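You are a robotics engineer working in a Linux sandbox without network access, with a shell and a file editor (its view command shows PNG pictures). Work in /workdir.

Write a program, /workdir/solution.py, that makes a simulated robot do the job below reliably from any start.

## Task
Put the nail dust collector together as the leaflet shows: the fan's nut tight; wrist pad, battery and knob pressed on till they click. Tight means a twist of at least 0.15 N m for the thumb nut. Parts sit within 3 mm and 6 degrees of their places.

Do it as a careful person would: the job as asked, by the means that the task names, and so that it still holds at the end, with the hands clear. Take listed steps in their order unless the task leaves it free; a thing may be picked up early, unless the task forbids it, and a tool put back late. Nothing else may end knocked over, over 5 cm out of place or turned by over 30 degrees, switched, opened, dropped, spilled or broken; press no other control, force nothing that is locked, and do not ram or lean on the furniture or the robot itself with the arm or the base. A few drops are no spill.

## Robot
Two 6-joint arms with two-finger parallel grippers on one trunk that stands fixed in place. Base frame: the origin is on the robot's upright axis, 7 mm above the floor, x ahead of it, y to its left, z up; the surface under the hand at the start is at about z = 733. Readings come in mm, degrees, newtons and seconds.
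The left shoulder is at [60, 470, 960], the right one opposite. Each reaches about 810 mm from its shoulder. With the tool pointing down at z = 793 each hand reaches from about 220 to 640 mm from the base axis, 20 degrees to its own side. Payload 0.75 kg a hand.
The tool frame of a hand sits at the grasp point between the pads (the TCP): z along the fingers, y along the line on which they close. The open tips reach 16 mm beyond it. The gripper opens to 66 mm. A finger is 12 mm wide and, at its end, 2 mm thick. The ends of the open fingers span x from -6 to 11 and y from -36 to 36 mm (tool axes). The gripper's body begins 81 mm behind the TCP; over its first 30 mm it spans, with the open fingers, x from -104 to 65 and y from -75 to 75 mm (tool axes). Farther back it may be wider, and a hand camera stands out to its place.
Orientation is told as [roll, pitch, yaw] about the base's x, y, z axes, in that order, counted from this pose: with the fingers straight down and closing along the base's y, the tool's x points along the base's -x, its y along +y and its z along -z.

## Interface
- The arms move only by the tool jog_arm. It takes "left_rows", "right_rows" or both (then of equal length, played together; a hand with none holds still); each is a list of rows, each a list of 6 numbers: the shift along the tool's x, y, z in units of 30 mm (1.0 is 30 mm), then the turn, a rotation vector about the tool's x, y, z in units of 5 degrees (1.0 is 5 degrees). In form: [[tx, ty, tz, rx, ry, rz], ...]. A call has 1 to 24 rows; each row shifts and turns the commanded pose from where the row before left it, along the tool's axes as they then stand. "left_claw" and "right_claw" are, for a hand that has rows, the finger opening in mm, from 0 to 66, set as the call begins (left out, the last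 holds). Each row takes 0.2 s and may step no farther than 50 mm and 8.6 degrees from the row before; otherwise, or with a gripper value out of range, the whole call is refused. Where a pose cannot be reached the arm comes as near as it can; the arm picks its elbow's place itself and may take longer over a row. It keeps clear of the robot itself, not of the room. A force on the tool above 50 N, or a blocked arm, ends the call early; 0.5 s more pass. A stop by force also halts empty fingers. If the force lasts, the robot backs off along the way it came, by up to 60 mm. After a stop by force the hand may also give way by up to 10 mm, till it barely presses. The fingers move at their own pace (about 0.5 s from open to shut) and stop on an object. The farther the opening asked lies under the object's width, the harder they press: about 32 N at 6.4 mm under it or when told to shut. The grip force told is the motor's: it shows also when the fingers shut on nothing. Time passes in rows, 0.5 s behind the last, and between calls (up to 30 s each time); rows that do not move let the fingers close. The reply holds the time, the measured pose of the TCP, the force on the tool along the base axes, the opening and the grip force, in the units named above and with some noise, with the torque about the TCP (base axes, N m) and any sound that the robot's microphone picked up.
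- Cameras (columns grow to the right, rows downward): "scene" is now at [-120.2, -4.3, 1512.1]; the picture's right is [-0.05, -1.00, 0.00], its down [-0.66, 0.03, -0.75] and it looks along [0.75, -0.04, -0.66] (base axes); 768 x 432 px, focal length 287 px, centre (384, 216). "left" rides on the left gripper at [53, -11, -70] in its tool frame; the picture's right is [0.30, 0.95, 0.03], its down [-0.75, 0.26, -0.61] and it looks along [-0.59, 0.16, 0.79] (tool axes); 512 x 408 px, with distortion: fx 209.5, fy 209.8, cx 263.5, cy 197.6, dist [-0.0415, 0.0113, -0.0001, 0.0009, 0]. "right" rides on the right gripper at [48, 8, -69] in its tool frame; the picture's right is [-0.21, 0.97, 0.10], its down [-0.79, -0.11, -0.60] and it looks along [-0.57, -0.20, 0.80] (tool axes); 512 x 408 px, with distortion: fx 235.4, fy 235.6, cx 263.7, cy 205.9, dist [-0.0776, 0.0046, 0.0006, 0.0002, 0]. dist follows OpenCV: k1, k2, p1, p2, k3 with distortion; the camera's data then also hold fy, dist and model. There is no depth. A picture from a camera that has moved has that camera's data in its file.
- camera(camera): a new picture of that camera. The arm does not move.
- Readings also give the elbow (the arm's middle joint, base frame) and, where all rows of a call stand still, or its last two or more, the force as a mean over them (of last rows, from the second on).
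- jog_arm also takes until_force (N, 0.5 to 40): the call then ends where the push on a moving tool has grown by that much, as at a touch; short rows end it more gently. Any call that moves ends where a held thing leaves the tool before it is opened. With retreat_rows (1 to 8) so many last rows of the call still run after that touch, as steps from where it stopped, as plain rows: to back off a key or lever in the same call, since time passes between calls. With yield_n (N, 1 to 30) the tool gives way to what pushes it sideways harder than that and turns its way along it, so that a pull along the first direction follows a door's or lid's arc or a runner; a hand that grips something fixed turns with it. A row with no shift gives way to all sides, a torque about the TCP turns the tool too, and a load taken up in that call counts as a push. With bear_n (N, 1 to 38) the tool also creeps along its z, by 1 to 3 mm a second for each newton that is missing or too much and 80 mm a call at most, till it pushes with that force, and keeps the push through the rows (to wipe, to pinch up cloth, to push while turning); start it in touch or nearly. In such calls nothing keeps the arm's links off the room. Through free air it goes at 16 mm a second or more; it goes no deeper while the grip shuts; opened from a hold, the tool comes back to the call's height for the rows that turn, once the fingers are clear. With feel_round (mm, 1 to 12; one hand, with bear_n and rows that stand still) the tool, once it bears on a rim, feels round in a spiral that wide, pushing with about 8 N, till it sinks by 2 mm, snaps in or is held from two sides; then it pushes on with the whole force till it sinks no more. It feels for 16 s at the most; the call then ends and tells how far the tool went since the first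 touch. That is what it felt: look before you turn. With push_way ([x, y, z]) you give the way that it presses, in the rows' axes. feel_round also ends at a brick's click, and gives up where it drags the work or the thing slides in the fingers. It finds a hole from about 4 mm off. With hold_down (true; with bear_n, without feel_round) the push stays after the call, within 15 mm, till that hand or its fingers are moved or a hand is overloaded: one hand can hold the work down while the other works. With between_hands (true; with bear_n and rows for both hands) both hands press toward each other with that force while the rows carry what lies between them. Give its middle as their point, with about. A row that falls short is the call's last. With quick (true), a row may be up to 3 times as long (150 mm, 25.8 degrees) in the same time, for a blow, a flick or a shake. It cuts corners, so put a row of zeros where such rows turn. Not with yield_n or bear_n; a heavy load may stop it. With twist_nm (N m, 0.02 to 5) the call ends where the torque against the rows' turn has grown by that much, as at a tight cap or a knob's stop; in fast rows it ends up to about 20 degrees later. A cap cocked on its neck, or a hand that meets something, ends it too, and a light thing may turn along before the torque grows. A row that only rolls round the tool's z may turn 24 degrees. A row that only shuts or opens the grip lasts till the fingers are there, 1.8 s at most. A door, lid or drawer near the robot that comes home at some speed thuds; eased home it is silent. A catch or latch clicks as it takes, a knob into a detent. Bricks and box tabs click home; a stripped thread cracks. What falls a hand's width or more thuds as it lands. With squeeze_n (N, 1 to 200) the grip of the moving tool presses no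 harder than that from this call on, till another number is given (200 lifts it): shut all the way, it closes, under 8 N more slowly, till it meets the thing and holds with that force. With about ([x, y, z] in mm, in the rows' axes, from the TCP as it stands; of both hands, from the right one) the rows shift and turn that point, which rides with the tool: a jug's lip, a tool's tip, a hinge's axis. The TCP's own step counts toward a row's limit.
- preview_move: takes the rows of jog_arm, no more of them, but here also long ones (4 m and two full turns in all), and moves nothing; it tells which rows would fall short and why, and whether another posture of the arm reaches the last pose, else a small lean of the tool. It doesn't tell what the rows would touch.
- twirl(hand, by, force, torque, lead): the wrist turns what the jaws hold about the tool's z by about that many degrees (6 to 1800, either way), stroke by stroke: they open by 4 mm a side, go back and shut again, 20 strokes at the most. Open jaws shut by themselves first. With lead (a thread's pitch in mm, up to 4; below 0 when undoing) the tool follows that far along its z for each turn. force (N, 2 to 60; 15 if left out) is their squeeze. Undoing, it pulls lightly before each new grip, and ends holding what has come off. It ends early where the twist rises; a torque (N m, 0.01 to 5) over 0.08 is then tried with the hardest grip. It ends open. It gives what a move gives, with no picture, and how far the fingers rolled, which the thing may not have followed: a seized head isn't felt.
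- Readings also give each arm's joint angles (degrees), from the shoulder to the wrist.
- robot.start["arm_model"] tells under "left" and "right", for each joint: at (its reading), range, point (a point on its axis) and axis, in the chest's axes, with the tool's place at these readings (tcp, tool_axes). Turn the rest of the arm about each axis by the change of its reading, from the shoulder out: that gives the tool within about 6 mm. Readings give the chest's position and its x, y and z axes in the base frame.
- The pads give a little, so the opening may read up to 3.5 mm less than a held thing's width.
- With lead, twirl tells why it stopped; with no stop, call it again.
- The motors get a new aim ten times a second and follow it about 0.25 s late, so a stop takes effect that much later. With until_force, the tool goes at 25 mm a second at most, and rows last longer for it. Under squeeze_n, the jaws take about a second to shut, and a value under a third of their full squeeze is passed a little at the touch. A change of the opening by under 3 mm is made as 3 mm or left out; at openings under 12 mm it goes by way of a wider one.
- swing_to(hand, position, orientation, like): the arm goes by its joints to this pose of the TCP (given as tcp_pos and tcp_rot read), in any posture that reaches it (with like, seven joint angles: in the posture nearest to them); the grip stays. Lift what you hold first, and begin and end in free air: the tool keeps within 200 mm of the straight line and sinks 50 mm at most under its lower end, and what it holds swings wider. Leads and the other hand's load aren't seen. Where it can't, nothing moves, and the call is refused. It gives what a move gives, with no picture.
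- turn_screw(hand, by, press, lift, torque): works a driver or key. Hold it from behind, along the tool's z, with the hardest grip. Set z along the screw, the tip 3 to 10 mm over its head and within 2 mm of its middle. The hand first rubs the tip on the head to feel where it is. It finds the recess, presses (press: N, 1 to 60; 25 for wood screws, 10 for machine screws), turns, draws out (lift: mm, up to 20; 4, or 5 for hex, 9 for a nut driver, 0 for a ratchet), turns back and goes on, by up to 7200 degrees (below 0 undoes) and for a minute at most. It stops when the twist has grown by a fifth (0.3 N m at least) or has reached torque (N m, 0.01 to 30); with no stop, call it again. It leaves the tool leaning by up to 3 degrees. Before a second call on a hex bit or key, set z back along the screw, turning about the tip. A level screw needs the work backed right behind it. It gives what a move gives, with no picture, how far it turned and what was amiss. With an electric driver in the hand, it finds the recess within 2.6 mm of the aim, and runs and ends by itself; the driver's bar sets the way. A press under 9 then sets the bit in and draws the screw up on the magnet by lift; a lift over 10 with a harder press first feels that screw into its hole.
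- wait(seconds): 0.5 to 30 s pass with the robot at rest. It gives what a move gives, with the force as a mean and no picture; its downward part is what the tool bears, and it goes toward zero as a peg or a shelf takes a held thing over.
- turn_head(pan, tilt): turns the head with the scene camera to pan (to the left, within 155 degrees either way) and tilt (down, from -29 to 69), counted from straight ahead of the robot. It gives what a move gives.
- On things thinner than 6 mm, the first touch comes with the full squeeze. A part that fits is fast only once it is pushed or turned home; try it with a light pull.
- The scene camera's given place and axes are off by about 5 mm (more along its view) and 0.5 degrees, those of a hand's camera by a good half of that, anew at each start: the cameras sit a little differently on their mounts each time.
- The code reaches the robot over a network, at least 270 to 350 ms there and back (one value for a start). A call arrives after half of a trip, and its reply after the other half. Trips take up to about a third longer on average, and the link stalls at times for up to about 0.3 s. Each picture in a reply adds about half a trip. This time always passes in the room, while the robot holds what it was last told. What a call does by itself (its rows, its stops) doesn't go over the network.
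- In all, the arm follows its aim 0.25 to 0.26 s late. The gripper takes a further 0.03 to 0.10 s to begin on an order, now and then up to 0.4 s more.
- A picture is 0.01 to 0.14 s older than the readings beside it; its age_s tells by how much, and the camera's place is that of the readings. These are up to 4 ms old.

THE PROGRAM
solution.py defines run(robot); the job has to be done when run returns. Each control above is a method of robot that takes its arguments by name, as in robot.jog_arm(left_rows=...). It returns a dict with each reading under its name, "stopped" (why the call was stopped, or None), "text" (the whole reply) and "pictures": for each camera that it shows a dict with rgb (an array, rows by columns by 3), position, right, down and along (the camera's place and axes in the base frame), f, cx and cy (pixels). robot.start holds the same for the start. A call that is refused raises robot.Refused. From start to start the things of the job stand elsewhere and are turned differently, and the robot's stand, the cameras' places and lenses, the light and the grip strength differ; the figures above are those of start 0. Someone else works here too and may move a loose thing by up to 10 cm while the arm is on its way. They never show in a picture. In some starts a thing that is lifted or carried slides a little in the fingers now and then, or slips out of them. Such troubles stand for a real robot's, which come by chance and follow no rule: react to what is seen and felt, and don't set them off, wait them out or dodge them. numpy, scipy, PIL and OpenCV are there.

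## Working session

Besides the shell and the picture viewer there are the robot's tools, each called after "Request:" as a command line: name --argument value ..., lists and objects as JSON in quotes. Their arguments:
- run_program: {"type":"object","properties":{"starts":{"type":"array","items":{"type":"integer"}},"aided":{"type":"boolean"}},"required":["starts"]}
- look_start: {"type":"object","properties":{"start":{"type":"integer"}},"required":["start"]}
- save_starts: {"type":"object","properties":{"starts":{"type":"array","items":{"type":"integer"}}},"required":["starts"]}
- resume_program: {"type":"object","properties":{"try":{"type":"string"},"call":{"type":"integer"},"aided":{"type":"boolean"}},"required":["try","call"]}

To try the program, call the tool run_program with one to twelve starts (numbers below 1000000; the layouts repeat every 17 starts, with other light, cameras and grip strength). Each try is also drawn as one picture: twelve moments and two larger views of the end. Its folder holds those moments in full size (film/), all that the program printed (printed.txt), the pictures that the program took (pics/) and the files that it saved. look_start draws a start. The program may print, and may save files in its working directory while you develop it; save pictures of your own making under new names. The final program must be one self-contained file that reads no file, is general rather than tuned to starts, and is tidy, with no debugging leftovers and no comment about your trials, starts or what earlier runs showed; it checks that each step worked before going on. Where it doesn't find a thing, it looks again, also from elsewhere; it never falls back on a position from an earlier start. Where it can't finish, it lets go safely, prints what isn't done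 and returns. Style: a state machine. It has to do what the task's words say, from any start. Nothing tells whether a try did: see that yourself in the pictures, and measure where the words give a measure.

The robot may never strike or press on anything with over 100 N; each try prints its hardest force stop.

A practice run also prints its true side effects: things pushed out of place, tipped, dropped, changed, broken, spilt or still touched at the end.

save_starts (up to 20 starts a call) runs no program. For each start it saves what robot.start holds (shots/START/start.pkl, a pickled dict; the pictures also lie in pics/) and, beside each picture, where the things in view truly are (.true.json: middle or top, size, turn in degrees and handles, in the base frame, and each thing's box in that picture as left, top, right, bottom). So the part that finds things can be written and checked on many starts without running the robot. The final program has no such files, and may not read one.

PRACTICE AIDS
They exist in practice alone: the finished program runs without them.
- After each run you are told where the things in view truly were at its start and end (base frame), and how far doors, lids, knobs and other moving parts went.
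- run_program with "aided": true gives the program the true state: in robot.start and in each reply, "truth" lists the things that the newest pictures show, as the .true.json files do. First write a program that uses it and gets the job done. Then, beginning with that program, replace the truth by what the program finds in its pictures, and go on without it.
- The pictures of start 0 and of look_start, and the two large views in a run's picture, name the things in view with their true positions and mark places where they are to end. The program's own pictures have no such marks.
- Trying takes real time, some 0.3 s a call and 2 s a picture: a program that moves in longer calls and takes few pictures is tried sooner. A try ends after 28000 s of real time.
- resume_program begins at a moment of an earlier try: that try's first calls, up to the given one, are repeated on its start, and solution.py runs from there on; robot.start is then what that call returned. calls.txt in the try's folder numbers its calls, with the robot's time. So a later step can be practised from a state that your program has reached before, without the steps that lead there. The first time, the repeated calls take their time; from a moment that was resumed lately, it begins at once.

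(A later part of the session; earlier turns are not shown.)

```bash
cd /workdir; sed -n 1,380p src/i_job.py
```

```text
# ---------------------------------------------------------------- the job

# Views of the base from which an arm is calibrated: distance, roll, least tilt, cant and finger opening.
CALIBRATION_VIEWS = ((210, 0, 0, 0, 66), (140, -80, 0, 15, 66), (120, -160, 20, 0, 50), (130, -30, 40, -15, 40),
                     (140, 80, 0, -15, 50), (120, 160, 40, 10, 66), (90, 40, 0, 0, 66))
# How far a pose may be off, along and about x, y and z.
LYING, STANDING = (6, 6, 4, 4, 4, 8), (4, 4, 0.2, 0.05, 0.05, 2)
HELD, SLIPPED = (1, 1, 1, 0.25, 0.25, 0.5), (4, 2, 4, 4, 4, 5)
FASTENINGS = ('screw', 'click')
# By the way that a part is fastened: how hard it may be pushed while held, and down to what height over its seat.
PUSHES = {None: (21, 1.5), 'friction': (21, 1.5), 'screw': (0, 0), 'click': (31, -4)}


def levelled(pose):
    """The pose set flat on the table, unless it is clearly tilted."""
    return shift(*pose[:2, 3]) @ turn(z=bearing(pose[:, 0])) if arccos(pose[2, 2]) < 1.5 else pose


def print_evidence(pose, picture):
    """Above zero if the battery's print shows where this pose has it, below zero if it is missing, and zero if out of view."""
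    side = np.sign(place(inverse(pose), picture.eye)[1])
    patch = place(pose, lattice((-12, 11.4 * side, 42), (12, 11.4 * side, 60), 0.8)).reshape(31, -1, 3)
    if unit(picture.eye - patch.mean((0, 1))) @ pose[:3, 1] * side < 0.25 or not picture.shows(picture.pixels(patch)).all():
        return 0.0
    return np.abs(np.diff(log_colour(picture.colours(picture.pixels(patch)))[..., 0], axis=0)).mean() - 0.045


def bore_evidence(pose, picture):
    """The same for the bore in the knob's underside."""
    patch = picture.pixels(place(pose, [ring(32) * radius for radius in (0.7, 1.5, 2.3, 3, 7)]))
    if unit(pose[:3, 3] - picture.eye) @ pose[:3, 2] < 0.25 or not picture.shows(patch).all():
        return 0.0
    brightness = log_colour(picture.colours(patch)).mean(2)
    note('bore', float(np.percentile(brightness[-1], 4) - np.percentile(brightness[:-1], 15)))  #DEV
    return np.percentile(brightness[-1], 4) - np.percentile(brightness[:-1], 15) - 0.14


def oriented(name, pose, expected, picture):
    """Settles which end is the top, for the parts whose ends have the same outline."""
    if name not in SMALL_PARTS:
        return pose
    reverse = pose @ shift(z=SHAPES[name].cloud()[:, 2].max()) @ turn(y=180)
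    if name == 'nut':
        return reverse if pose[2, 2] < -0.4 else pose
    evidence = print_evidence if name == 'battery' else bore_evidence
    return max((pose, reverse), key=lambda option: (evidence(option, picture), option[:3, 2] @ expected[:3, 2]))


class Job:
    """Each state is a method that returns the next one. A Setback leads to recover."""

    def __init__(self, robot):
        self.robot = robot
        self.calibration = Calibration(robot.start)
        self.arms = [Arm(robot, side, self.calibration) for side in SHOULDERS]
        self.bench = Bench()
        self.planner = Planner(self.arms, self.bench)
        self.to_do = list(PARTS)[1:] + ['grille']  # the loose grille is checked again after all the pressing
        self.fastened = Counter()  # how often each part has been felt or heard to be fast
        self.arm, self.name = self.arms[0], 'base'  # the working arm, and the part that it deals with
        self.held = self.kept = None  # the grasps of the working hand and of the other one
        self.plan = self.stops = self.stop = self.lifted_at = None
        self.rounds, self.setbacks, self.tries = Counter(), Counter(), 0
        self.picks, self.misses = [], defaultdict(list)  # where the tool has grasped, and where in vain for each part
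        self.pictures, self.last_seen, self.scene_error = [], {}, np.zeros(2)
        self.before = None  # the overview from before the part was last touched

    def run(self, state):
        while state:
            note('==', state.__name__, self.name, self.arm.side); snapshot(self, state)  #DEV
            try:
                state = state()
            except (Setback, self.robot.Refused) as setback:
                print(f'{self.name}: {setback}')
                note('SETBACK', setback)  #DEV
                self.setbacks[self.name] += 1
                state = self.recover if self.setbacks[self.name] < 20 else self.give_up

    # ---- moving about

    @property
    def part(self):
        return PARTS[self.name]

    def middle(self, name):
        return SHAPES[name].middle(self.bench.poses[name])

    def load(self):
        """Points round the hand and what it holds."""
        return np.vstack([hand_cloud(self.arm.opening), place(inverse(self.held.pose), self.part.shape.cloud())])

    def travel(self, joints, opening=None):
        arm = self.arm
        if not arm.aim_known:
            arm.swing(np.clip(arm.joints + (0, -3, 0, 0, 3, 0), *JOINT_RANGE))
        if self.held:
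            arm.glide(self.planner.path(arm, joints, self.load(), self.name), 22)
        else:
            arm.glide(self.planner.path(arm, joints, hand_cloud(max(arm.opening, opening or 0))), 32, opening)

    def use(self, arm):
        """Only one arm is out over the table at a time."""
        if arm is not self.arm:
            self.park()
            self.arm, self.pictures = arm, []

    def park(self):
        if np.abs(self.arm.joints - self.arm.home).max() > 3:
            self.travel(self.arm.home, 66)

    def release(self):
        self.last_seen[self.name] = self.arm.tool @ inverse(self.held.pose)
        opening, self.held = self.planner.opening(self.name, self.held, self.arm.tool, LEAVING), None
        self.arm.grip(opening)
        self.arm.slide(25 * UP - 25 * self.arm.tool[:3, 2], 12)

    def swap_hands(self):
        """Goes on with the other arm, while this one stays where it is."""
        self.bench.shapes['hand'], self.bench.poses['hand'] = hand_shape(self.arm.opening), self.arm.tool
        self.arm, self.held, self.kept, self.pictures = self.arms[self.arm is self.arms[0]], self.kept, self.held, []

    def step_back(self):
        """Leaves the part to the other hand, and goes on with that."""
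        self.arm.grip(self.arm.opening + 25)
        self.held = None
        self.arm.slide(-50 * self.arm.tool[:3, 2])
        self.park()
        self.swap_hands()
        del self.bench.poses['hand']

    # ---- looking

    def look_over_table(self):
        shot = self.robot.camera(camera='scene')['pictures']['scene']
        self.bench.overview = Picture(shot, shift(*-self.scene_error) @ self.calibration.to_work(shot_pose(shot)))

    def look(self, keeping=0):
        """Takes a picture with the working hand, and keeps so many of the earlier ones."""
        self.pictures = (self.pictures + [self.arm.look()])[-1 - keeping:]
        return self.pictures[-1]

    def face(self, point, distance, sideways, slant, keeping=0, showing=()):
        """Takes a picture of the point, and if possible of the named things; tells whether either hand had a place to take it from."""
        def total(option):
            cost, joints, arm = option
            counts = [arm.edges_in_view(joints, 66, SHAPES[name], self.bench.poses[name], self.screens(name)) for name in showing]
            return cost + 2 * (arm is not self.arm) + sum(200 / (count + 20) for count in counts)

        for farther in (0, 40, 90):
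            options = [(*view, arm) for arm in self.arms for view in self.planner.viewpoints(arm, point, distance + farther, sideways, slant)[:40]]
            if options:
                _, joints, arm = min(options, key=total)
                self.use(arm)
                self.travel(joints, 66)
                self.look(keeping)
                return True
        return False

    def search_views(self):
        """Groups of views in which the part may show, the likeliest first, and whether it may have tumbled there."""
        name, bench, shape = self.name, self.bench, self.part.shape
        known = [shape.middle(poses[name]) for poses in (bench.poses, self.last_seen) if name in poses]
        changes = sorted(bench.changes(self.before or bench.overview), key=lambda point: length(point - known[-1]) if known else 0)
        likely = changes[:3] + known[::-1]
        likely = [point for i, point in enumerate(likely) if all(length(point - other) > 35 for other in likely[:i])]
        if not self.setbacks[name]:
            yield known[:1], 95, 35, 15, False
        yield likely, 105, 35, 5, True
        yield likely, 105, -35, 35, True
        yield [shape.middle(pose) for pose in bench.candidates(name, bench.others(name, *BOARDS))[1:5]], 95, 35, 15, False
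        yield lattice((320, -450, 10), (640, 450, 10), 180), 130, -35, 15, False

    def sightings(self, size):
        """Matches for the part, each with the arm that saw it and its picture; of each group of views, the best come first."""
        for points, distance, sideways, slant, tumbled in self.search_views():
            found = []
            for point in points:
                match = self.face(point, distance + size, sideways, slant) and self.recognise(self.name, point, LYING, tumbled)
                if match:
                    doubt = sum(length((match.pose - tool)[:3, 3]) < size + 20 for tool in self.misses[self.name])
                    found.append((match.share - 0.08 * doubt, match.pose, self.arm, self.pictures))
                    if found[-1][0] > 0.78:
                        break
            yield from (sighting for share, *sighting in sorted(found, key=lambda item: -item[0]) if share > 0.45)

    def screens(self, *names):
        """What may hide the named things: the rest of the collector and the other hand."""
        return self.bench.others(*names, *self.bench.poses.keys() - {'hand', *self.bench.fitted})

    def sight(self, name):
        """The edges by which the thing is known, and what may hide them."""
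        return self.bench.look_of(name), self.screens(*self.bench.fixed if name == 'base' else [name])

    def recognise(self, name, near, slack=LYING, tumbled=False):
        """The best match for the part within a hand's length of a point, if it is good enough."""
        def judged(match):
            return match._replace(share=match.share - 2 * picture.discord(shape, match.pose, screens))

        (shape, screens), picture, rests = self.sight(name), self.pictures[-1], PARTS[name].rests
        guesses = [poses[name] for poses in (self.bench.poses, self.last_seen) if name in poses]
        for rest in rests:
            found = search(picture, shape, lying(name, rest), near, 130, 12)
            found = [pose for _, pose in sorted(found, key=lambda item: picture.discord(shape, item[1], screens) - item[0])[:5]]
            guesses += found + [found[0] @ inverse(rest.pose) @ turn(z=yaw) @ rest.pose for yaw in range(90, int(rest.period), 90)]
        best = best_fit(shape, guesses, picture, slack, screens)
        if tumbled and judged(best).share * best.count < 0.75 * len(shape.seen_from(best.pose, picture.eye)[0]):
            top = self.bench.look_of('base').cloud()[:, 2].max() * (length((near - self.middle('base'))[:2]) < 200)
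            heights = np.arange(10, top + np.ptp(shape.cloud(), 0).max() / 2 + 10, 22)
            guesses = [search_tumbled(picture, shape, rests, near, heights, screens).pose] + self.planner.seatings(name)
            best = max([best] + [best_fit(shape, [guess], picture, slack, screens) for guess in guesses], key=lambda match: merit(judged(match)))
        best = judged(best)._replace(pose=oriented(name, best.pose, self.last_seen.get(name, best.pose), picture))
        whole = len(shape.seen_from(best.pose, picture.eye)[0])
        note('recognise', name, best.share, best.count, whole, between(np.eye(4), best.pose), 'moved', length(best.pose[:2, 3] - near[:2]), tumbled); keep(picture.pose, {name: best.pose})  #DEV
        return best if best.share > 0.52 and best.count > min(0.45 * whole, 110) else None

    def track(self, name, slack, may_hide=True):
        """Refines a known pose; tells whether the newest picture still shows the thing near it."""
        (shape, screens), pose, picture = self.sight(name), self.bench.poses[name], self.pictures[-1]
        match = fit(shape, pose, [picture], slack, (6, 4, 3, 2, 2), screens)
        first = match.share  #DEV
        if match.count < 25:
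            note('track', name, 'hidden', match.count)  #DEV
            return may_hide and (len(self.pictures) > 1 or match.share > 0.7)
        if match.count > min(75, len(shape.seen_from(pose, picture.eye)[0]) / 2):
            match = best_fit(shape, [pose, match.pose], picture, slack, screens)
            if match.share < 0.75:
                guesses = [shift(*offset) @ pose @ turn(z=yaw) for offset in np.vstack([ring(4) * 6, ring(8) * 13]) for yaw in (-4, 4)]
                other = best_fit(shape, guesses, picture, slack, screens)
                match = other if other.share > max(0.55, match.share + 0.08) else match
            if match.share > 0.5 and length(between(pose, match.pose)[:3]) > 4:
                self.pictures = [picture]
            pose = match.pose
        joint = fit(shape, pose, self.pictures, slack if tilt_of(pose) > 0.7 else level(slack), (5, 3, 2, 2), screens)
        note('track', name, first, match.share, match.count, 'all', joint.share, joint.count, between(self.bench.poses[name], joint.pose)); keep(picture.pose, {name: joint.pose})  #DEV
        if match.share > 0.5:
            self.bench.move(name, oriented(name, joint.pose, self.bench.poses[name], picture))
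        return match.share > 0.5

    def track_neighbours(self):
        """Refines the poses of the boards and the loose things round the part."""
        for name in (self.bench.poses.keys() & {*BOARDS, *PARTS}) - {self.name, *self.bench.fitted}:
            match = fit(SHAPES[name], self.bench.poses[name], self.pictures, level(LYING), (12, 9, 6, 4, 3, 2, 2))
            note('  near', name, match.share, match.count, between(self.bench.poses[name], match.pose)) if match.count > 40 else None  #DEV
            if match.share > 0.6 and match.count > 40:
                self.bench.move(name, match.pose)

    def track_collector(self, host):
        """Refines the collector's pose, at last by the host alone, and seeks it if it has moved."""
        bench = self.bench
        if not self.track('base', STANDING):
            match = self.recognise('base', bench.poses['base'][:3, 3], level(LYING))
            if not match or match.share < 0.58 or match.count < 100:
                raise Setback('the collector is not where it was')
            self.pictures = self.pictures[-1:]
            bench.move('base', levelled(match.pose))
        match = fit(SHAPES[host], bench.poses[host], self.pictures, (1, 1, 0.2, 0.05, 0.05, 0.5), (3, 2, 2), self.screens(host))
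        note('  host', host, match.share, match.count, between(bench.poses[host], match.pose))  #DEV
        if match.share > 0.5:
            bench.move(host, match.pose)
        bench.move('base', levelled(bench.poses['base']))

    def gripping(self):
        return bool(self.held) and max(1.2, self.held.width - 6) < self.arm.opening < 1.15 * self.held.width + 3

    def check_grip(self):
        if not self.gripping():
            raise Setback('it is not in the fingers')

    def measure_hold(self):
        """Finds how the part sits in the fingers: as it did, unless it fits clearly better another way.

        It is then masked in the picture."""
        self.check_grip()
        pose, pinch, screens = self.arm.tool @ inverse(self.held.pose), self.arm.tool @ PINCH, self.screens(self.name)
        best = fit(self.part.shape, pose, self.pictures[-1:], HELD, (6, 4, 3, 2, 2), screens, pinch)
        to_beat = best.share + 0.03 + 5 / max(best.count, 20)
        how = 'kept'; first = best.share  #DEV
        for lean, swing in sorted(itertools.product((0, -6, 6, -12, 12), (0, -6, 6, -15, 15, -28, 28)), key=length):
            match = fit(self.part.shape, pinch @ turn(lean, swing) @ inverse(pinch) @ pose, self.pictures[-1:], SLIPPED,
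                        (20, 14, 11, 8, 6, 4, 3, 2, 2), screens, pinch)
            score = match.share - np.abs(between(pinch, match.pose @ inverse(pose) @ pinch)[3:5]) @ (0.008, 0.003)
            if score > to_beat:
                best, to_beat = match, score
                how = lean, swing  #DEV
            if best.share > 0.68:
                break
        note('hold', how, first, best.share, best.count, between(self.held.pose, inverse(best.pose) @ self.arm.tool), 'w', self.arm.opening); keep(self.pictures[-1].pose, {self.name: best.pose})  #DEV
        self.held = self.held._replace(pose=inverse(best.pose) @ self.arm.tool)
        self.bench.move(self.name, best.pose)
        for solid in self.part.shape.solids:
            self.pictures[-1].cover(place(best.pose, solid.cloud()))

    def best_stop(self, stops):
        return self.planner.best_stop(self.arm, self.name, stops, self.held)

    def seat_tool(self):
        """The tool's pose that puts the held part on its seat."""
        stop = self.best_stop(self.planner.seat_stops(self.name))
        if not stop:
            raise Setback('it cannot be seated as it is held')
        return stop.pose @ self.held.pose

    def off_seat(self):
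        """The six-vector from the nearest seat to the part."""
        pose = self.arm.tool @ inverse(self.held.pose) if self.held else self.bench.poses[self.name]
        return min((between(seat, pose) for seat in self.planner.seats(self.name)), key=length)

    def in_guide(self):
        """Whether the part is on its seat, or lacks only its fastening."""
        off, part = self.off_seat(), self.part
        return length(off[:2]) < 3 and length(off[3:5]) < 8 and abs(off[5]) < 8 and -5 < off[2] < (part.entry if part.hold else 2.5)

    def lean_in(self):
        """Sets one corner of the part into its guide and slides that corner home, so that the rest can follow."""
        arm, entry, foot = self.arm, self.part.entry, np.array([*self.part.foot, 0])
        seat, depth, options = self.seat_tool() @ inverse(self.held.pose), min(entry, 5), []
        for side in np.array([*itertools.product((-1, 1), (-1, 1), (0,))]):
            corner, home = side * np.abs(foot), seat[:3, :3] @ (side * np.sign(foot))
            slope = np.clip(np.degrees((depth / 3 + 1.1) / corner[:2]), -10, 10)
            pose = shift(*-2.5 * home) @ seat @ shift(*corner[:2], entry - depth) @ turn(-slope[1], slope[0]) @ shift(*-corner)
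            options.append((pose, corner, home))
        pose, corner, home = max(options, key=lambda option: leeway(arm.solve(option[0] @ self.held.pose)))
        arm.descend(pose @ self.held.pose, place(pose, corner), (1, 2, 1, 0.5), depth + 6, 0)
        note('  leant', corner, between(pose, arm.tool @ inverse(self.held.pose)), arm.force)  #DEV
        point = place(arm.tool @ inverse(self.held.pose), corner)
        arm.creep((place(seat, corner) + 2 * home - point) * (1, 1, 0) - 1.5 * UP, point)

    def feel_in(self):
        """Lowers the part straight into its guide, and feels round for that if it meets the rim."""
        arm, entry = self.arm, self.part.entry
        goal = shift(z=entry) @ self.seat_tool()
        arm.descend(goal, (goal @ inverse(self.held.pose))[:3, 3], (0.6, 2, 1, 1 if len(self.part.turns) < 3 else 10), 5, 4)
        note('  down', self.off_seat(), arm.force, true_rel(self.name))  #DEV
        if self.off_seat()[2] > entry - 2.5:
            arm.feel_round()
            if self.off_seat()[2] < entry - 2.5:
                dragged = (arm.tool - goal) @ inverse(self.held.pose)
                self.bench.move('base', shift(*dragged[:2, 3]) @ self.bench.poses['base'])

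    def sink(self, height):
        """Lowers the part along its guide to that height over the seat, or as far as it goes without force."""
        for _ in range(8):
            before = self.off_seat()[2]
            self.arm.glide([self.arm.solve(shift(z=max(before - 7, height - 2)) @ self.seat_tool())], 3)
            note('  sink', self.off_seat(), self.arm.force, true_rel(self.name))  #DEV
            if not height + 1.5 < self.off_seat()[2] < before - 3:
                break
        self.look()
        self.measure_hold()

    def on_rim(self):
        """Whether some of the held part's underside has not got into its guide."""
        off = self.off_seat()
        return off[2] + np.radians(np.abs(off[[4, 3]])) @ np.abs(self.part.foot or (0, 0)) > max(self.part.entry - 1.5, 3.5)

    # ---- states

    def survey(self):
        for arm in self.arms:
            arm.swing(arm.home)
        self.robot.turn_head(pan=0, tilt=48)
        self.look_over_table()
        self.bench.survey()
        return self.calibrate

    def calibrate(self):
        for arm in sorted(self.arms, key=lambda arm: length((SHOULDERS[arm.side] - self.middle('base'))[:2])):
            self.use(arm)
            for distance, roll, tilt, cant, opening in CALIBRATION_VIEWS:
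                views = self.planner.viewpoints(arm, self.middle('base'), distance, 0, 0, (roll, roll - 20, roll + 20), tilt, cant)
                if not views:
                    continue
                self.travel(views[0][1], opening)
                shot = arm.shot()
                self.calibration.add_fingers(arm.side, shot, arm.opening)
                self.pictures = [self.calibration.picture(arm.side, arm.joints, shot, arm.opening)]
                match = self.recognise('base', self.middle('base'), (20, 20, 20, 4, 4, 8))
                if match and match.share > 0.55:
```

```bash
cd /workdir; sed -n 380,740p src/i_job.py
```

```text
                if match and match.share > 0.55:
                    match = fit(SHAPES['base'], match.pose, self.pictures, (20, 20, 20, 4, 4, 8), (3, 2), pivot=match.pose)
                    self.calibration.add_base(arm.side, arm.joints, self.pictures[0], match)
                    self.bench.move('base', self.calibration.bases[-1])
        note('calibrated', self.calibration.table, self.calibration.scale * 208, true('base'))  #DEV
        if min(self.calibration.views(side) for side in SHOULDERS) < 3:
            raise Setback('it was not seen often enough')
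        self.bench.fitted.append('base')
        return self.calibrate_overview

    def calibrate_overview(self):
        """Finds by how much the scene camera sees the base off the place where the hands have found it."""
        self.park()
        self.look_over_table()
        known = self.bench.poses['base']
        match = max((fit(SHAPES['base'], shift(*offset) @ known, [self.bench.overview], (10, 10, 0.1, 0.1, 0.1, 1), (3, 2, 2))
                     for offset in lattice((-10, -10), (10, 10), 10)), key=merit)
        note('scene', match.share, (match.pose - known)[:2, 3])  #DEV
        if match.share > 0.5 and length((match.pose - known)[:2, 3]) < 25:
            self.scene_error = (match.pose - known)[:2, 3]
        return self.choose

    def choose(self):
        """Looks over the table and decides what to do next."""
        self.park()
        self.rounds[len(self.to_do)] += 1
        if not self.to_do or self.rounds[len(self.to_do)] > 14:
            return self.report
        self.look_over_table()
        self.bench.survey()
        self.stops = None
        if not self.bench.fitted:
            return self.calibrate
        if 'nut' in self.to_do and self.planner.base_too_far():
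            return self.make_room
        if self.rounds[len(self.to_do)] % 5 == 0 and 'duct' in self.bench.fixed:
            self.to_do.insert(0, 'duct')  # it only stands on the base, and may have been shifted
        self.name = self.to_do[0]
        return self.check if self.name in self.bench.fitted else self.find

    def make_room(self):
        """Chooses where the base has to go for the nut to be in reach, and what has to give way to it first."""
        self.name, self.stops = 'base', self.planner.base_stops()
        if not self.stops:
            raise Setback('there is no free place within reach')
        goal = self.stops[0].pose
        note('base goal', between(np.eye(4), goal), self.stops[0].cost, self.planner.in_the_way(goal))  #DEV
        if self.planner.in_the_way(goal):
            self.name = self.planner.in_the_way(goal)[0]
            self.stops = [stop for stop in self.planner.free_stops(self.name) if length((stop.pose - goal)[:3, 3]) > 190]
        else:
            self.stops = [stop for stop in self.stops if not self.planner.in_the_way(stop.pose)]
        return self.find

    def find(self):
        """Seeks the part with a hand camera, and measures it from two sides."""
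        name, size = self.name, length(np.ptp(self.part.shape.cloud(), 0)[:2]) / 2
        for pose, arm, pictures in self.sightings(size):
            self.bench.move(name, pose)
            self.pictures = pictures if arm is self.arm else []
            if self.face(self.middle(name), 55 + size, -45, 25, keeping=1) and self.track(name, LYING, False):
                self.bench.surface(name)
                self.last_seen[name], self.before = self.bench.poses[name], self.bench.overview
                self.track_neighbours()
                return self.prepare if name == 'base' or not self.in_guide() else self.check
        raise Setback('not found')

    def prepare(self):
        """Chooses the arm and the grasp, and whether the part has to change grasps on the way."""
        name, planner, straight = self.name, self.planner, self.stops is None
        self.stops = planner.seat_stops(name) if straight else self.stops
        self.plan = planner.best_pick(name, self.stops, self.picks)
        if straight and self.plan.cost > RELAY_COST + 2:
            self.stops += planner.relay_stops(name)
            note('relay', self.plan.cost, Counter(stop.kind for stop in self.stops))  #DEV
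            self.plan = planner.best_pick(name, self.stops, self.picks)
        if not np.isfinite(self.plan.cost):
            raise Setback('no grasp reaches it')
        note('plan', self.plan.cost, self.plan.arm.side, 'tilt', float(arccos(-(self.bench.poses[name] @ self.plan.grasp.pose)[2, 2])), 'skew', self.plan.skew, 'at', self.plan.grasp.pose[:3, 3])  #DEV
        return self.pick

    def pick(self):
        name, (_, arm, grasp, skew) = self.name, self.plan
        self.use(arm)

        def goal(back=0, up=0):
            tool = self.bench.poses[name] @ skewed(grasp, skew)
            return tool @ shift(z=-back - up) if self.kept else shift(z=up) @ tool @ shift(z=-back)

        self.picks.append(goal())
        self.misses[name].append(goal())
        self.travel(arm.solve(goal(25, 25)), 66 if self.kept else self.planner.opening(name, grasp, goal(), TAKING))
        arm.glide([arm.solve(goal(15, 10))])
        for attempt in range(3):
            self.look(2)
            if not self.track(name, LYING) or length(between(self.picks[-1], goal())) > 45:
                self.last_seen[name] = self.bench.poses[name]
                raise Setback('it is not where it was')
            note('miss', between(goal(), arm.tool))  #DEV
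            if (np.abs(between(goal(), arm.tool)[:3]) < (2.2, 3, 1.8)).all():
                break
            if attempt == 0:
                arm.glide([arm.solve(goal(0, 8))])
            arm.settle(goal(), place(goal(), (0, 0, TIP - 3)), (2, 2, 3, 3) if self.kept else (1.2, 1.5, 2, 2.5))
        miss = between(self.bench.poses[name] @ grasp.pose @ PINCH, arm.tool @ PINCH)
        self.held = grasp._replace(pose=grasp.pose @ PINCH @ nudge(miss * (1, 0, 1, 0, 1, 0)) @ inverse(PINCH))
        arm.grip(0)
        self.check_grip()
        self.misses[name].clear()
        self.fastened[name] = 0
        for content in [other for other in self.bench.fitted[::-1] if PARTS[other].host == name != 'base']:
            self.bench.fitted.remove(content)
            self.to_do.insert(1, content)
        return self.take_over if self.kept else self.drag if name == 'base' else self.lift

    def drag(self):
        """Slides the base over the table by its shaft."""
        start, stop = self.bench.poses['base'], self.best_stop(self.stops)
        if not stop:
            raise Setback('there is nowhere to slide it')
        self.arm.slide(place(stop.pose, (*FAN, 1.5)) - place(start, (*FAN, 0)), 6)
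        self.bench.move('base', stop.pose)
        note('dragged', between(np.eye(4), start), between(np.eye(4), stop.pose), self.arm.force, true('base'))  #DEV
        self.arm.relax()
        self.release()
        return self.choose

    def lift(self):
        """Lifts the part, edging away from a close neighbour."""
        arm, ways = self.arm, np.vstack([np.zeros(3), ring(8) * 15]) + 50 * UP
        gaps = self.bench.clearance(np.array([shift(*way * 0.3) @ arm.tool for way in ways]), self.load(), self.name, *BOARDS)
        arm.slide(ways[gaps.argmax() if 0 < gaps[0] < min(12, gaps.max() - 2) else 0])
        self.lifted_at, self.tries = arm.joints, 0
        self.look()
        self.measure_hold()
        note(true(self.name))  #DEV
        return self.carry

    def carry(self):
        """Chooses where to take the held part; after several tries, it goes back to the table."""
        self.tries += 1
        self.stop = self.best_stop(self.stops) if self.tries < 5 else None
        if not self.stop and self.tries < 8:
            self.stops += self.planner.relay_stops(self.name)
            anywhere = [stop._replace(cost=stop.cost + 40) for stop in self.planner.free_stops(self.name)]
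            self.stop = self.best_stop([stop for stop in self.stops if stop.kind == 'table' or self.tries < 5] + anywhere)
        if not self.stop:
            return self.let_go
        return {'seat': self.align, 'table': self.set_down, 'air': self.hand_over}[self.stop.kind]

    def hand_over(self):
        """Holds the part out for the other hand."""
        self.travel(self.arm.solve(self.stop.pose @ self.held.pose))
        self.look()
        self.measure_hold()
        note('meeting', between(np.eye(4), self.stop.pose), self.arm.tool[:3, 2], (self.stop.pose @ self.stop.taker.grasp.pose)[:3, 1:3].T.ravel())  #DEV
        self.plan = self.stop.taker
        self.swap_hands()
        return self.pick

    def take_over(self):
        self.swap_hands()
        self.step_back()
        self.lifted_at = self.arm.joints
        self.look()
        self.measure_hold()
        return self.carry

    def set_down(self):
        arm, pose = self.arm, self.stop.pose
        note('set down', between(np.eye(4), pose))  #DEV
        self.travel(arm.solve(shift(z=45) @ pose @ self.held.pose))
        self.look()
        self.measure_hold()
        goal = pose @ self.held.pose
        arm.descend(goal, goal[:3, 3], (4, 2, 1.5, 4), 6, 2 if place(goal, (0, 0, TIP))[2] - pose[2, 3] > 8 else -2)
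        arm.relax()
        self.bench.move(self.name, pose)
        note(true(self.name))  #DEV
        self.release()
        return self.choose

    def let_go(self):
        """Lowers the part as far as there is room where it was taken, and leaves it."""
        self.travel(self.lifted_at)
        self.arm.slide(-max(2, self.bench.depth(self.arm.tool, self.load(), self.name)) * UP, 5)
        self.release()
        return self.choose

    def align(self):
        """Carries the part to where the camera sees most of the collector, and measures both."""
        arm, goal, (shape, screens) = self.arm, self.seat_tool(), self.sight('base')

        def worth(tool):
            load = self.part.shape, tool @ inverse(self.held.pose)
            count = arm.edges_in_view(arm.solve(tool), arm.opening, shape, self.bench.poses['base'], screens + [load])
            return min(count, 300) / (300 + length((tool - goal)[:3, 3]))

        tools = np.array([shift(*offset) @ shift(z=self.part.entry + height) @ goal for height in (40, 75, 140)
                          for offset in np.vstack([np.zeros(3), ring(8) * 50, ring(8) * 100, ring(8) * 170])])
        tools = tools[(leeway(arm.solve(tools)) > 0) & (self.bench.clearance(tools, self.load(), self.name) > 18)]
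        if not len(tools):
            raise Setback('no place to look from')
        self.travel(arm.solve(sorted(tools, key=worth, reverse=True)[min(2 * self.tries - 2, len(tools) - 1)]))
        note('  view', (arm.tool - goal)[:3, 3])  #DEV
        self.look()
        self.measure_hold()
        self.track_collector(self.part.host)
        return self.insert

    def insert(self):
        """Takes the part into its guide and down to its seat."""
        arm, part = self.arm, self.part
        self.travel(arm.solve(shift(z=part.entry + 35) @ self.seat_tool()))
        arm.glide([arm.solve(shift(z=part.entry + 24) @ self.seat_tool())], 5)
        self.look(1)
        self.measure_hold()
        self.track_collector(part.host)
        arm.clicked = False
        if part.foot:
            self.lean_in()
        else:
            self.feel_in()
        note('  entered', self.off_seat(), arm.force, true_rel(self.name))  #DEV
        self.sink(max(part.entry - 8, 0))
        note('  sunk', self.off_seat(), true_rel(self.name))  #DEV
        if self.on_rim():
            raise Setback('it does not go in')
        if part.entry > 15:
            self.sink(0)
        most, spare = PUSHES[part.hold]
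        arm.push(PINCH[:3, 3], most, self.off_seat()[2] - spare)
        if part.hold == 'click' and arm.clicked:
            self.fastened[self.name] += 1
        note('  in', self.off_seat(), true_rel(self.name))  #DEV
        self.release()
        return self.check

    def check(self):
        """Sees how the part sits, from a second side if the first view gives cause for doubt."""
        name, part, bench = self.name, self.part, self.bench
        bench.fitted += [name] * (name not in bench.fitted)
        bench.fixed, high = [other for other in bench.fixed if name not in (other, PARTS[other].host)], None
        for sideways in (50, -50):
            point = place(bench.poses['base'], (20, 0, 70)) if name == 'duct' else self.middle(name)
            if not self.face(point, 110, sideways, 35 if part.hold in FASTENINGS else 20, showing=(name, part.host)):
                continue
            self.track_collector(part.host)
            match = best_fit(part.shape, self.planner.seatings(name), self.pictures[0], (1.5, 1.5, 5, 3, 3, 5), self.screens(name))
            bench.poses[name] = match.pose
            off = self.off_seat()
            note('check', match.share, match.count, off, true_rel(name)); keep(self.pictures[0].pose, {name: match.pose})  #DEV
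            if match.share - self.pictures[0].discord(part.shape, match.pose, self.screens(name)) < 0.4 or not self.in_guide():
                continue
            if part.hold in FASTENINGS and not self.fastened[name]:
                return self.fasten
            if off[2] < (4.5 if self.fastened[name] > 1 else 2.5):
                bench.poses[name] = match.pose @ inverse(nudge(off)) @ nudge(off * (1, 1, 0, 0, 0, 1))
                bench.fixed = [other for other in bench.fitted if other != 'rotor']
                self.to_do.remove(name)
                self.before = None
                return self.choose
            high = match.pose
        if high is not None:
            bench.poses[name] = high
            return self.fasten
        bench.fitted.remove(name)
        raise Setback('it is not on its seat')

    def fasten(self):
        return self.tighten if self.part.hold == 'screw' else self.press

    def tighten(self):
        """Winds the nut down stroke by stroke, and twists it tight while pressing the collector onto the table."""
        self.use(self.planner.nut_turners(self.bench.poses['base'])[0])
        arm, bench = self.arm, self.bench
        stands = shift(*FAN, 44.3 + TIP) @ np.array([turn(z=yaw) @ turn(y=180) @ shift(-1.7) for yaw in range(0, 360, 5)])
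        stand = stands[np.abs(arm.solve(bench.poses['base'] @ stands)[:, 5] + 160).argmin()]
        self.travel(arm.solve(shift(z=45) @ bench.poses['base'] @ stand), 50)
        stops, tight = 0, False
        for stroke in range(16):
            self.look()
            self.track_collector('base')
            match = best_fit(SHAPES['nut'], [bench.poses['base'] @ shift(*FAN, z) for z in (42, 45, 48)], self.pictures[0], (1, 1, 4, .1, .1, .1))
            bench.poses['nut'] = match.pose
            note('nut at', match.share, self.off_seat()[:3]); keep(self.pictures[0].pose, {'nut': match.pose})  #DEV
            if match.share < 0.2:
                raise Setback('it is not on the shaft')
            stand = stands[np.abs(arm.solve(bench.poses['base'] @ stands)[:, 5] + 160).argmin()]
            goal = bench.poses['base'] @ stand
            arm.settle(goal, place(goal, (0, 0, TIP)), (0.9, 1.4, 2, 10))
            arm.grip(0)
            if not 20 < arm.opening / self.calibration.scale < 28:
                raise Setback('the fingers are not on it')
            if stops < (1 if self.off_seat()[2] < 2 else 3):
                stops = 0 if arm.roll(165, 15, twist_nm=0.1) else stops + 1
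            else:
                arm.strain(7, (0, 0, TIP))
                note('strained', arm.force, between(goal, arm.tool)[:3])  #DEV
                stops, tight = 0, not arm.roll(arm.aim[5] + 46, 2, twist_nm=0.26)
                arm.relax()
            note(between(goal, arm.tool)[:3], true_rel('nut'), true('base') and true('base')['yaw'])  #DEV
            arm.grip(50)
            if tight:
                self.fastened['nut'] += 1
                arm.slide(50 * UP)
                return self.choose
            arm.roll(-160)
        raise Setback('it does not get tight')

    def press(self):
        """Pushes on the part with the shut fingertips, harder and harder, till it clicks or is down."""
        pose, clicks = self.bench.poses[self.name], self.part.hold == 'click'
        top = place(pose, (0 if clicks else np.clip(400 * pose[2, 0], -20, 20), 0, self.part.shape.cloud()[:, 2].max()))
        arm, goal = self.planner.presser(self.name, top)
        self.use(arm)
        self.travel(arm.solve(shift(z=30) @ goal), 0)
        arm.clicked = False
        arm.descend(goal, top, (1, 2, 3, 10), 5, 0)
        arm.push(place(inverse(goal), top), 36 if clicks else 21)
        if clicks and not (arm.clicked or self.fastened[self.name] or self.off_seat()[2] < 1.5):
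            raise Setback('it does not click')
        self.fastened[self.name] += clicks
        arm.slide(40 * UP)
        return self.choose

    def recover(self):
        """Gets the hand clear, and goes on with what it holds or else afresh."""
        self.arm.relax()
        if self.kept:
            self.step_back()
        arm = self.arm
        if self.held and (self.name == 'base' or not self.gripping()):
            pose, self.held = arm.tool @ inverse(self.held.pose), None
            self.last_seen[self.name] = shift(z=-self.bench.depth(pose, self.part.shape.cloud(), self.name)) @ pose
        if not self.held and arm.opening > 2:
            arm.grip(arm.opening + 15)
        if arm.tool[2, 3] < 200:
            arm.slide(50 * UP, 5)
        if not self.held:
            return self.choose
        if self.tries < 8:
            self.travel(self.lifted_at)
            self.look_over_table()
            self.bench.follow_collector()
        return self.carry

    def give_up(self):
        for arm in self.arms:
            arm.jog([[0.0] * 6] * 5, **{arm.side + '_claw': float(min(arm.opening + 15, 66))})
        return self.report

    def report(self):
        print('Not done: ' + ', '.join(dict.fromkeys(self.to_do)) if self.to_do else 'The collector is assembled.')


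def run(robot):
    job = Job(robot)
    job.run(job.survey)
```

```bash
cd /workdir; cat src/h_planner.py
```

```text
# ---------------------------------------------------------------- planning

Plan = namedtuple('Plan', 'cost arm grasp skew')
# Where a hand may take a part: to its 'seat', to the 'table', or to a place in the 'air' for the other hand, the taker.
# The cost is that of getting it on from there.
Stop = namedtuple('Stop', 'kind pose cost taker', defaults=(None,))
# By how much the closing line may be out of true, about the tool's x and z; the part turns as the fingers shut.
SQUARE = (0, 0)
SKEWS = tuple(itertools.product((0, -7, 7, -14, 14, -21, 21), (0, -15, 15, -30, 30)))
TAKING, LEAVING = 19, 9  # by how much the fingers have to open beyond a part's width
RELAY_COST, HANDOVER_COST = 6.0, 12.0
SMALL_PARTS, LONG_PARTS = ('nut', 'knob', 'battery'), ('pad', 'battery')
HANDY_PLACES = ((300, 0), (350, 150), (350, -150), (420, 400), (420, -400), (560, 250), (560, -250))


def remoteness(bases):
    """The cost of working on a base at these poses."""
    near, far = np.sort([length((bases @ shift(*FAN))[..., :2, 3] - shoulder[:2]) for shoulder in SHOULDERS.values()], 0)
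    return np.maximum(near - 550, 0) / 30 + np.maximum(far - 580, 0) / 40


def dragged(base, pull):
    """The pose of the base after that pull on its shaft; it trails a little."""
    shaft = place(base, (*FAN, 0))
    return shift(*(shaft + pull)) @ turn(z=np.cross(shaft - base[:3, 3], pull)[2] / 400) @ shift(*-shaft) @ base


def open_for(grasp, play):
    return min(66.0, grasp.width + play)


def skewed(grasp, skew):
    lean, twist = skew
    return grasp.pose @ PINCH @ turn(z=twist) @ turn(x=lean) @ shift(z=-abs(lean) * grasp.width / 250) @ inverse(PINCH)


def crowding(givers, taker):
    """For each of the giving hand's grasps, the cost of having the taking hand so near."""
    def gaps(frames, opening, other_opening):
        points = hand_cloud(opening) @ frames[:, :3, :3].swapaxes(1, 2) + frames[:, None, :3, 3]
        return hand_shape(other_opening).distance(points).min(1)

    frames, width = inverse(taker.pose) @ np.array([giver.pose for giver in givers]), max(giver.width for giver in givers)
    gap = np.minimum(gaps(frames, width, taker.width + TAKING), gaps(inverse(frames), taker.width + TAKING, width))
    return np.where(gap > 10, 40 / np.maximum(gap, 10), np.inf)


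class Planner:
    """Chooses arms, grasps, places and paths."""

    def __init__(self, arms, bench):
        self.arms, self.bench = arms, bench

    def tool_costs(self, arm, tools, opening, *ignored, rise=45, spare=5):
        """The cost of working with the tool at each pose: endless where it is out of reach or would collide."""
        flat = tools.reshape(-1, 4, 4)
        room = np.minimum(leeway(arm.solve(flat)), leeway(arm.solve(shift(z=rise) @ flat)))
        costs, reached = np.full(len(flat), np.inf), room > spare
        if reached.any():
            gap = self.bench.clearance(flat[reached], hand_cloud(opening), *ignored)
            costs[reached] = np.where(gap > 1, 12 / room[reached] + 3 / np.maximum(gap, 1), np.inf)
        return costs.reshape(tools.shape[:-2])

    def grasp_costs(self, arm, name, poses, choices, skews=(SQUARE,), spare=5, play=TAKING):
        """Costs by pose of the part, grasp and skew."""
        costs = np.zeros((len(poses), len(choices), len(skews)))
        for width in {grasp.width for grasp in choices}:
            group = [i for i, grasp in enumerate(choices) if grasp.width == width]
            tools = np.reshape(poses, (-1, 1, 1, 4, 4)) @ np.array([[skewed(choices[i], skew) for skew in skews] for i in group])
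            costs[:, group] = self.tool_costs(arm, tools, open_for(choices[group[0]], play), name, spare=spare)
        return costs + np.square(skews) @ (1 / 50, 1 / 100)

    def opening(self, name, grasp, tool, least):
        """How wide the fingers can open round the part without coming near anything else."""
        openings = [open_for(grasp, play) for play in np.linspace(29, least, 5)]
        gaps = np.array([self.bench.clearance(tool[None], hand_cloud(opening), name)[0] for opening in openings])
        return openings[np.argmax(gaps > min(6, gaps[-1] - 0.5))]

    def seats(self, name):
        part = PARTS[name]
        return [self.bench.poses[part.host] @ part.seat @ turn(z=yaw) for yaw in part.turns]

    def seatings(self, name):
        """Poses of the part in its guide."""
        return [shift(z=PARTS[name].entry * share) @ seat for seat in self.seats(name)[:4] for share in (0, 0.5, 1)]

    def seat_stops(self, name):
        return [Stop('seat', pose, 0.0) for pose in self.seats(name)]

    def stop_costs(self, arm, name, stops, choices, spare=5):
        """Costs by stop and grasp."""
        costs = self.grasp_costs(arm, name, [stop.pose for stop in stops], choices, spare=spare, play=LEAVING)[..., 0]
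        for row, stop in zip(costs, stops):
            row += stop.cost
            if stop.taker:
                row += np.inf if stop.taker.arm is arm else crowding(choices, stop.taker.grasp)
        return costs

    def best_stop(self, arm, name, stops, held):
        """The best of the stops for the part as it is held, if any can be reached."""
        if not stops:
            return None
        moves = np.abs(arm.solve(np.array([stop.pose for stop in stops]) @ held.pose) - arm.joints).max(1)
        costs = self.stop_costs(arm, name, stops, [held], spare=0.5)[:, 0] + moves / 100
        return stops[costs.argmin()] if np.isfinite(costs.min()) else None

    def best_pick(self, name, stops, failed):
        """The cheapest way to take the part to one of the stops, unlike the tool poses that have failed if need be."""
        choices, plans = PARTS[name].grasps, [Plan(np.inf, None, None, SQUARE)]
        for arm in self.arms if stops else ():
            costs = self.grasp_costs(arm, name, [self.bench.poses[name]], choices, SKEWS)[0]
            usable = np.flatnonzero(np.isfinite(costs).any(1))
            if len(usable):
                kept = [choices[i] for i in usable]
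                extra = [grasp.cost + sum(3 * (length(between(tool, self.bench.poses[name] @ grasp.pose)) < 35) for tool in failed)
                         for grasp in kept]
                costs = costs[usable] + (self.stop_costs(arm, name, stops, kept).min(0) + extra)[:, None]
                grasp, skew = np.unravel_index(costs.argmin(), costs.shape)
                plans.append(Plan(costs.min(), arm, kept[grasp], SKEWS[skew]))
        return min(plans, key=lambda plan: plan.cost)

    def margins(self, name, poses, room):
        """For each pose, how much of the surface is free round the part."""
        cloud = place(poses[0], SHAPES[name].cloud())
        corners = cloud[cv2.convexHull(np.rint(cloud[:, :2]).astype(np.int32), returnPoints=False)[:, 0]]
        rim = np.vstack([np.linspace(a, b, int(length(b - a) / 12) + 1, False) for a, b in zip(corners, np.roll(corners, 1, 0))])
        points = place(inverse(poses[0]), np.vstack([rim, (rim[::3] + rim.mean(0)) / 2]))
        return self.bench.sample(room, points @ poses[:, :3, :3].swapaxes(1, 2) + poses[:, None, :3, 3]).min(1)

    def free_stops(self, name):
        """Free poses for the part on the table or a board, in easy reach of one arm or of both, each with a cost."""
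        surfaces = [(self.bench.room(height, name), height, cost) for height, cost in ((0, 0), (BOARD, 1.5))]
        spots, stops = np.array([shift(x, y) for x, y in lattice((240, -480), (660, 480), 15)]), []
        for rest, yaw, (room, height, cost) in itertools.product(PARTS[name].rests, range(0, 360, 20), surfaces):
            poses = spots @ shift(z=height) @ turn(z=yaw) @ rest.pose
            margins = self.margins(name, poses, room)
            poses, costs = poses[margins > 7], cost + 20 / margins[margins > 7]
            for best in {(costs + length(poses[:, :2, 3] - handy) / 80).argmin() for handy in HANDY_PLACES if len(poses)}:
                stops.append(Stop('table', poses[best], costs[best] + rest.cost))
        return stops

    def holding_costs(self, name, poses):
        """Costs by arm, pose of the part and grasp."""
        return np.array([self.grasp_costs(arm, name, poses, PARTS[name].grasps, spare=10)[..., 0] for arm in self.arms])

    def meetings(self, name):
        """Poses for the part in free air between the arms."""
        spots = np.array([shift(x, y, 130) for x, y in lattice((330, -90), (450, 90), 30)])
        free = self.bench.clearance(spots, lattice((-90, -150, -60), (90, 150, -60), 30), name)
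        spot = spots[np.argmax(free - length(spots[:, :2, 3] - (370, 0)) / 10)]
        return [spot @ shift(z=height) @ turn(z=yaw) @ turn(y=pitch) @ turn(x=roll) for height, yaw, pitch, roll
                in itertools.product((0, 50), range(0, 360, 30), range(-60, 61, 30), range(0, 360, 30))]

    def air_stops(self, name, poses, holds, onward):
        """For each arm and each grasp with which it may give the part, the best meeting with the other arm."""
        choices, stops = PARTS[name].grasps, {}
        crowded = np.array([crowding(choices, grasp) + grasp.cost for grasp in choices])
        steepness = (np.array(poses)[:, None] @ np.array([grasp.pose for grasp in choices]))[..., 2, 1] ** 2
        for giver, given in itertools.product((0, 1), range(len(choices))):
            taking = holds[1 - giver] + 4 * steepness + onward[1 - giver] + HANDOVER_COST
            totals = taking + crowded[:, given] + holds[giver, :, given, None]
            pose, taken = np.unravel_index(totals.argmin(), totals.shape)
            if np.isfinite(totals.min()):
                plan = Plan(taking[pose, taken] + choices[taken].cost, self.arms[1 - giver], choices[taken], SQUARE)
                stops[giver, pose, taken] = Stop('air', poses[pose], plan.cost, plan)
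        return list(stops.values())

    def relay_stops(self, name):
        """Places where the part can change from one grasp to another, each with the cost of getting it on to its seat."""
        choices, free, relays = PARTS[name].grasps, self.free_stops(name), []
        meetings = self.meetings(name) if name in LONG_PARTS else []
        resting, aloft = (self.holding_costs(name, poses) for poses in ([stop.pose for stop in free], meetings))
        for _ in range(3):
            onward = np.array([self.stop_costs(arm, name, self.seat_stops(name) + relays, choices).min(0) for arm in self.arms])
            totals = (resting + onward[:, None] + [grasp.cost for grasp in choices]).min((0, 2)) + RELAY_COST
            relays = [stop._replace(cost=stop.cost + total) for stop, total in zip(free, totals) if np.isfinite(total)]
            relays += self.air_stops(name, meetings, aloft, onward) if meetings else []
        return relays

    def in_the_way(self, base):
        return [name for name in SMALL_PARTS if name in self.bench.poses and name not in self.bench.fitted
                and SHAPES['base'].distance(place(inverse(base) @ self.bench.poses[name], SHAPES[name].cloud())).min() < 22]

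    def nut_turners(self, base, spare=5):
        """The arms that can stand upright over the shaft, the one with most leeway first."""
        tools = base @ shift(*FAN, 62) @ np.array([turn(z=yaw) @ turn(y=180) for yaw in (0, 120, 240)])
        room = {arm: leeway(arm.solve(tools)).max() for arm in self.arms}
        return sorted((arm for arm in room if room[arm] > spare), key=room.get, reverse=True)

    def presser(self, name, point):
        """The arm and the tool's pose, as upright as can be, that put the shut fingertips on the point."""
        tilts, yaws = lattice((-40, 0), (40, 355), 5).T
        tools = np.array([shift(*point) @ turn(z=yaw) @ turn(y=180 + tilt) @ shift(-PAD_MIDDLE + PAD_HALF * np.clip(tilt / 10, -1, 1), 0, -TIP)
                          for tilt, yaw in zip(tilts, yaws)])
        costs = np.array([self.tool_costs(arm, tools, 0, name, rise=30) + (tilts / 20) ** 2 for arm in self.arms])
        if not np.isfinite(costs.min()):
            raise Setback('no hand reaches it')
        arm, tool = np.unravel_index(costs.argmin(), costs.shape)
        return self.arms[arm], tools[tool]

    def base_stops(self):
        """Free poses to which the base can be slid and at which a hand can turn the nut, the best first."""
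        start, room = self.bench.poses['base'], self.bench.room(0, 'base', *SMALL_PARTS)
        pulls = lattice((300, -180, 0), (520, 180, 0), 10) - start[:3, 3] * (1, 1, 0)
        halfway, poses = (np.array([dragged(start, pull * share) for pull in pulls]) for share in (0.5, 1))
        margins = self.margins('base', poses, room)
        costs = 30 / (margins + 1) + 20 / (self.margins('base', halfway, room) + 4) + remoteness(poses) + length(pulls) / 500
        stops = [Stop('table', poses[i], costs[i] + 3 * len(self.in_the_way(poses[i])))
                 for i in np.flatnonzero(margins > 3) if self.nut_turners(poses[i], 16)]
        return sorted(stops, key=lambda stop: stop.cost)[:60]

    def base_too_far(self):
        """Whether no hand can turn the nut, or the bare base could stand much handier."""
        base = self.bench.poses['base']
        return not self.nut_turners(base, 9) or (
            self.bench.fitted == ['base'] and any(stop.cost < remoteness(base) - 0.5 for stop in self.base_stops()))

    def viewpoints(self, arm, point, distance, sideways=0.0, slant=0, rolls=range(-150, 151, 30), tilt=0, cant=0):
        """Costs and joint angles, the cheapest first, of poses from which the hand camera has the point in free view."""
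        aimed = shift(*point) @ turn(z=bearing(point - SHOULDERS[arm.side])) @ turn(x=cant)
        tools = np.array([aimed @ turn(y=180 - lean) @ turn(z=roll) @ shift(0.2 * distance - 37, sideways, -distance)
                          for lean in range(tilt, 70, 5) for roll in rolls])
        joints = arm.solve(tools)
        slants = arccos(unit((tools @ (50, 0, -70, 1))[:, :3] - point)[:, 2])
        costs = self.tool_costs(arm, tools, 66, rise=0) + ((slants - slant) / 20) ** 2 + np.abs(joints - arm.joints).max(1) / 200
        costs[self.bench.clearance(tools, hand_cloud(66)) < 22] = np.inf
        return [(costs[i], joints[i]) for i in costs.argsort() if np.isfinite(costs[i])]

    def path(self, arm, goal, cloud, *ignored):
        """Waypoints to the goal's joint angles that keep the cloud round the tool clear, raised and drawn in as needed."""
        lift, tuck = np.array([0, -1, 0, 0, 1, 0]), np.array([0, -1, 1.8, 0, -0.8, 0])
        start, best = arm.joints, (-np.inf, None)
        for first, last, middle in sorted(itertools.product((0, 4, 9, 15), (0, 4, 9, 15), (0, 15, 35)), key=sum):
            corners = [start + lift * first, (start + goal + lift * (first + last)) / 2 + tuck * middle, goal + lift * last]
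            corners = [np.clip(joints, *JOINT_RANGE) for joints in corners] + [goal]
            track = np.vstack([np.linspace(a, b, int(np.abs((b - a) / (2, 2, 3, 6, 6, 9)).max()) + 2)
                               for a, b in zip([start] + corners, corners)])
            tools = np.array([arm.calibration.tool(arm.side, joints) for joints in track])
            gaps = self.bench.clearance(tools, cloud, *ignored)
            away = [length((tools - end)[:, :3, 3]) + 40 * length((tools - end)[:, :3, 0]) for end in tools[[0, -1]]]
            wanted = np.minimum(32, np.minimum(gaps[0] + 0.4 * away[0], gaps[-1] + 0.4 * away[1]) - 3)
            best = max(best, ((gaps - wanted).min(), corners), key=lambda option: option[0])
            if best[0] >= 0:
                break
        note('path', first, last, middle, best[0]) if best[0] < 0 else None  #DEV
        if best[0] < -22:
            raise Setback('no clear path')
        return best[1]
```

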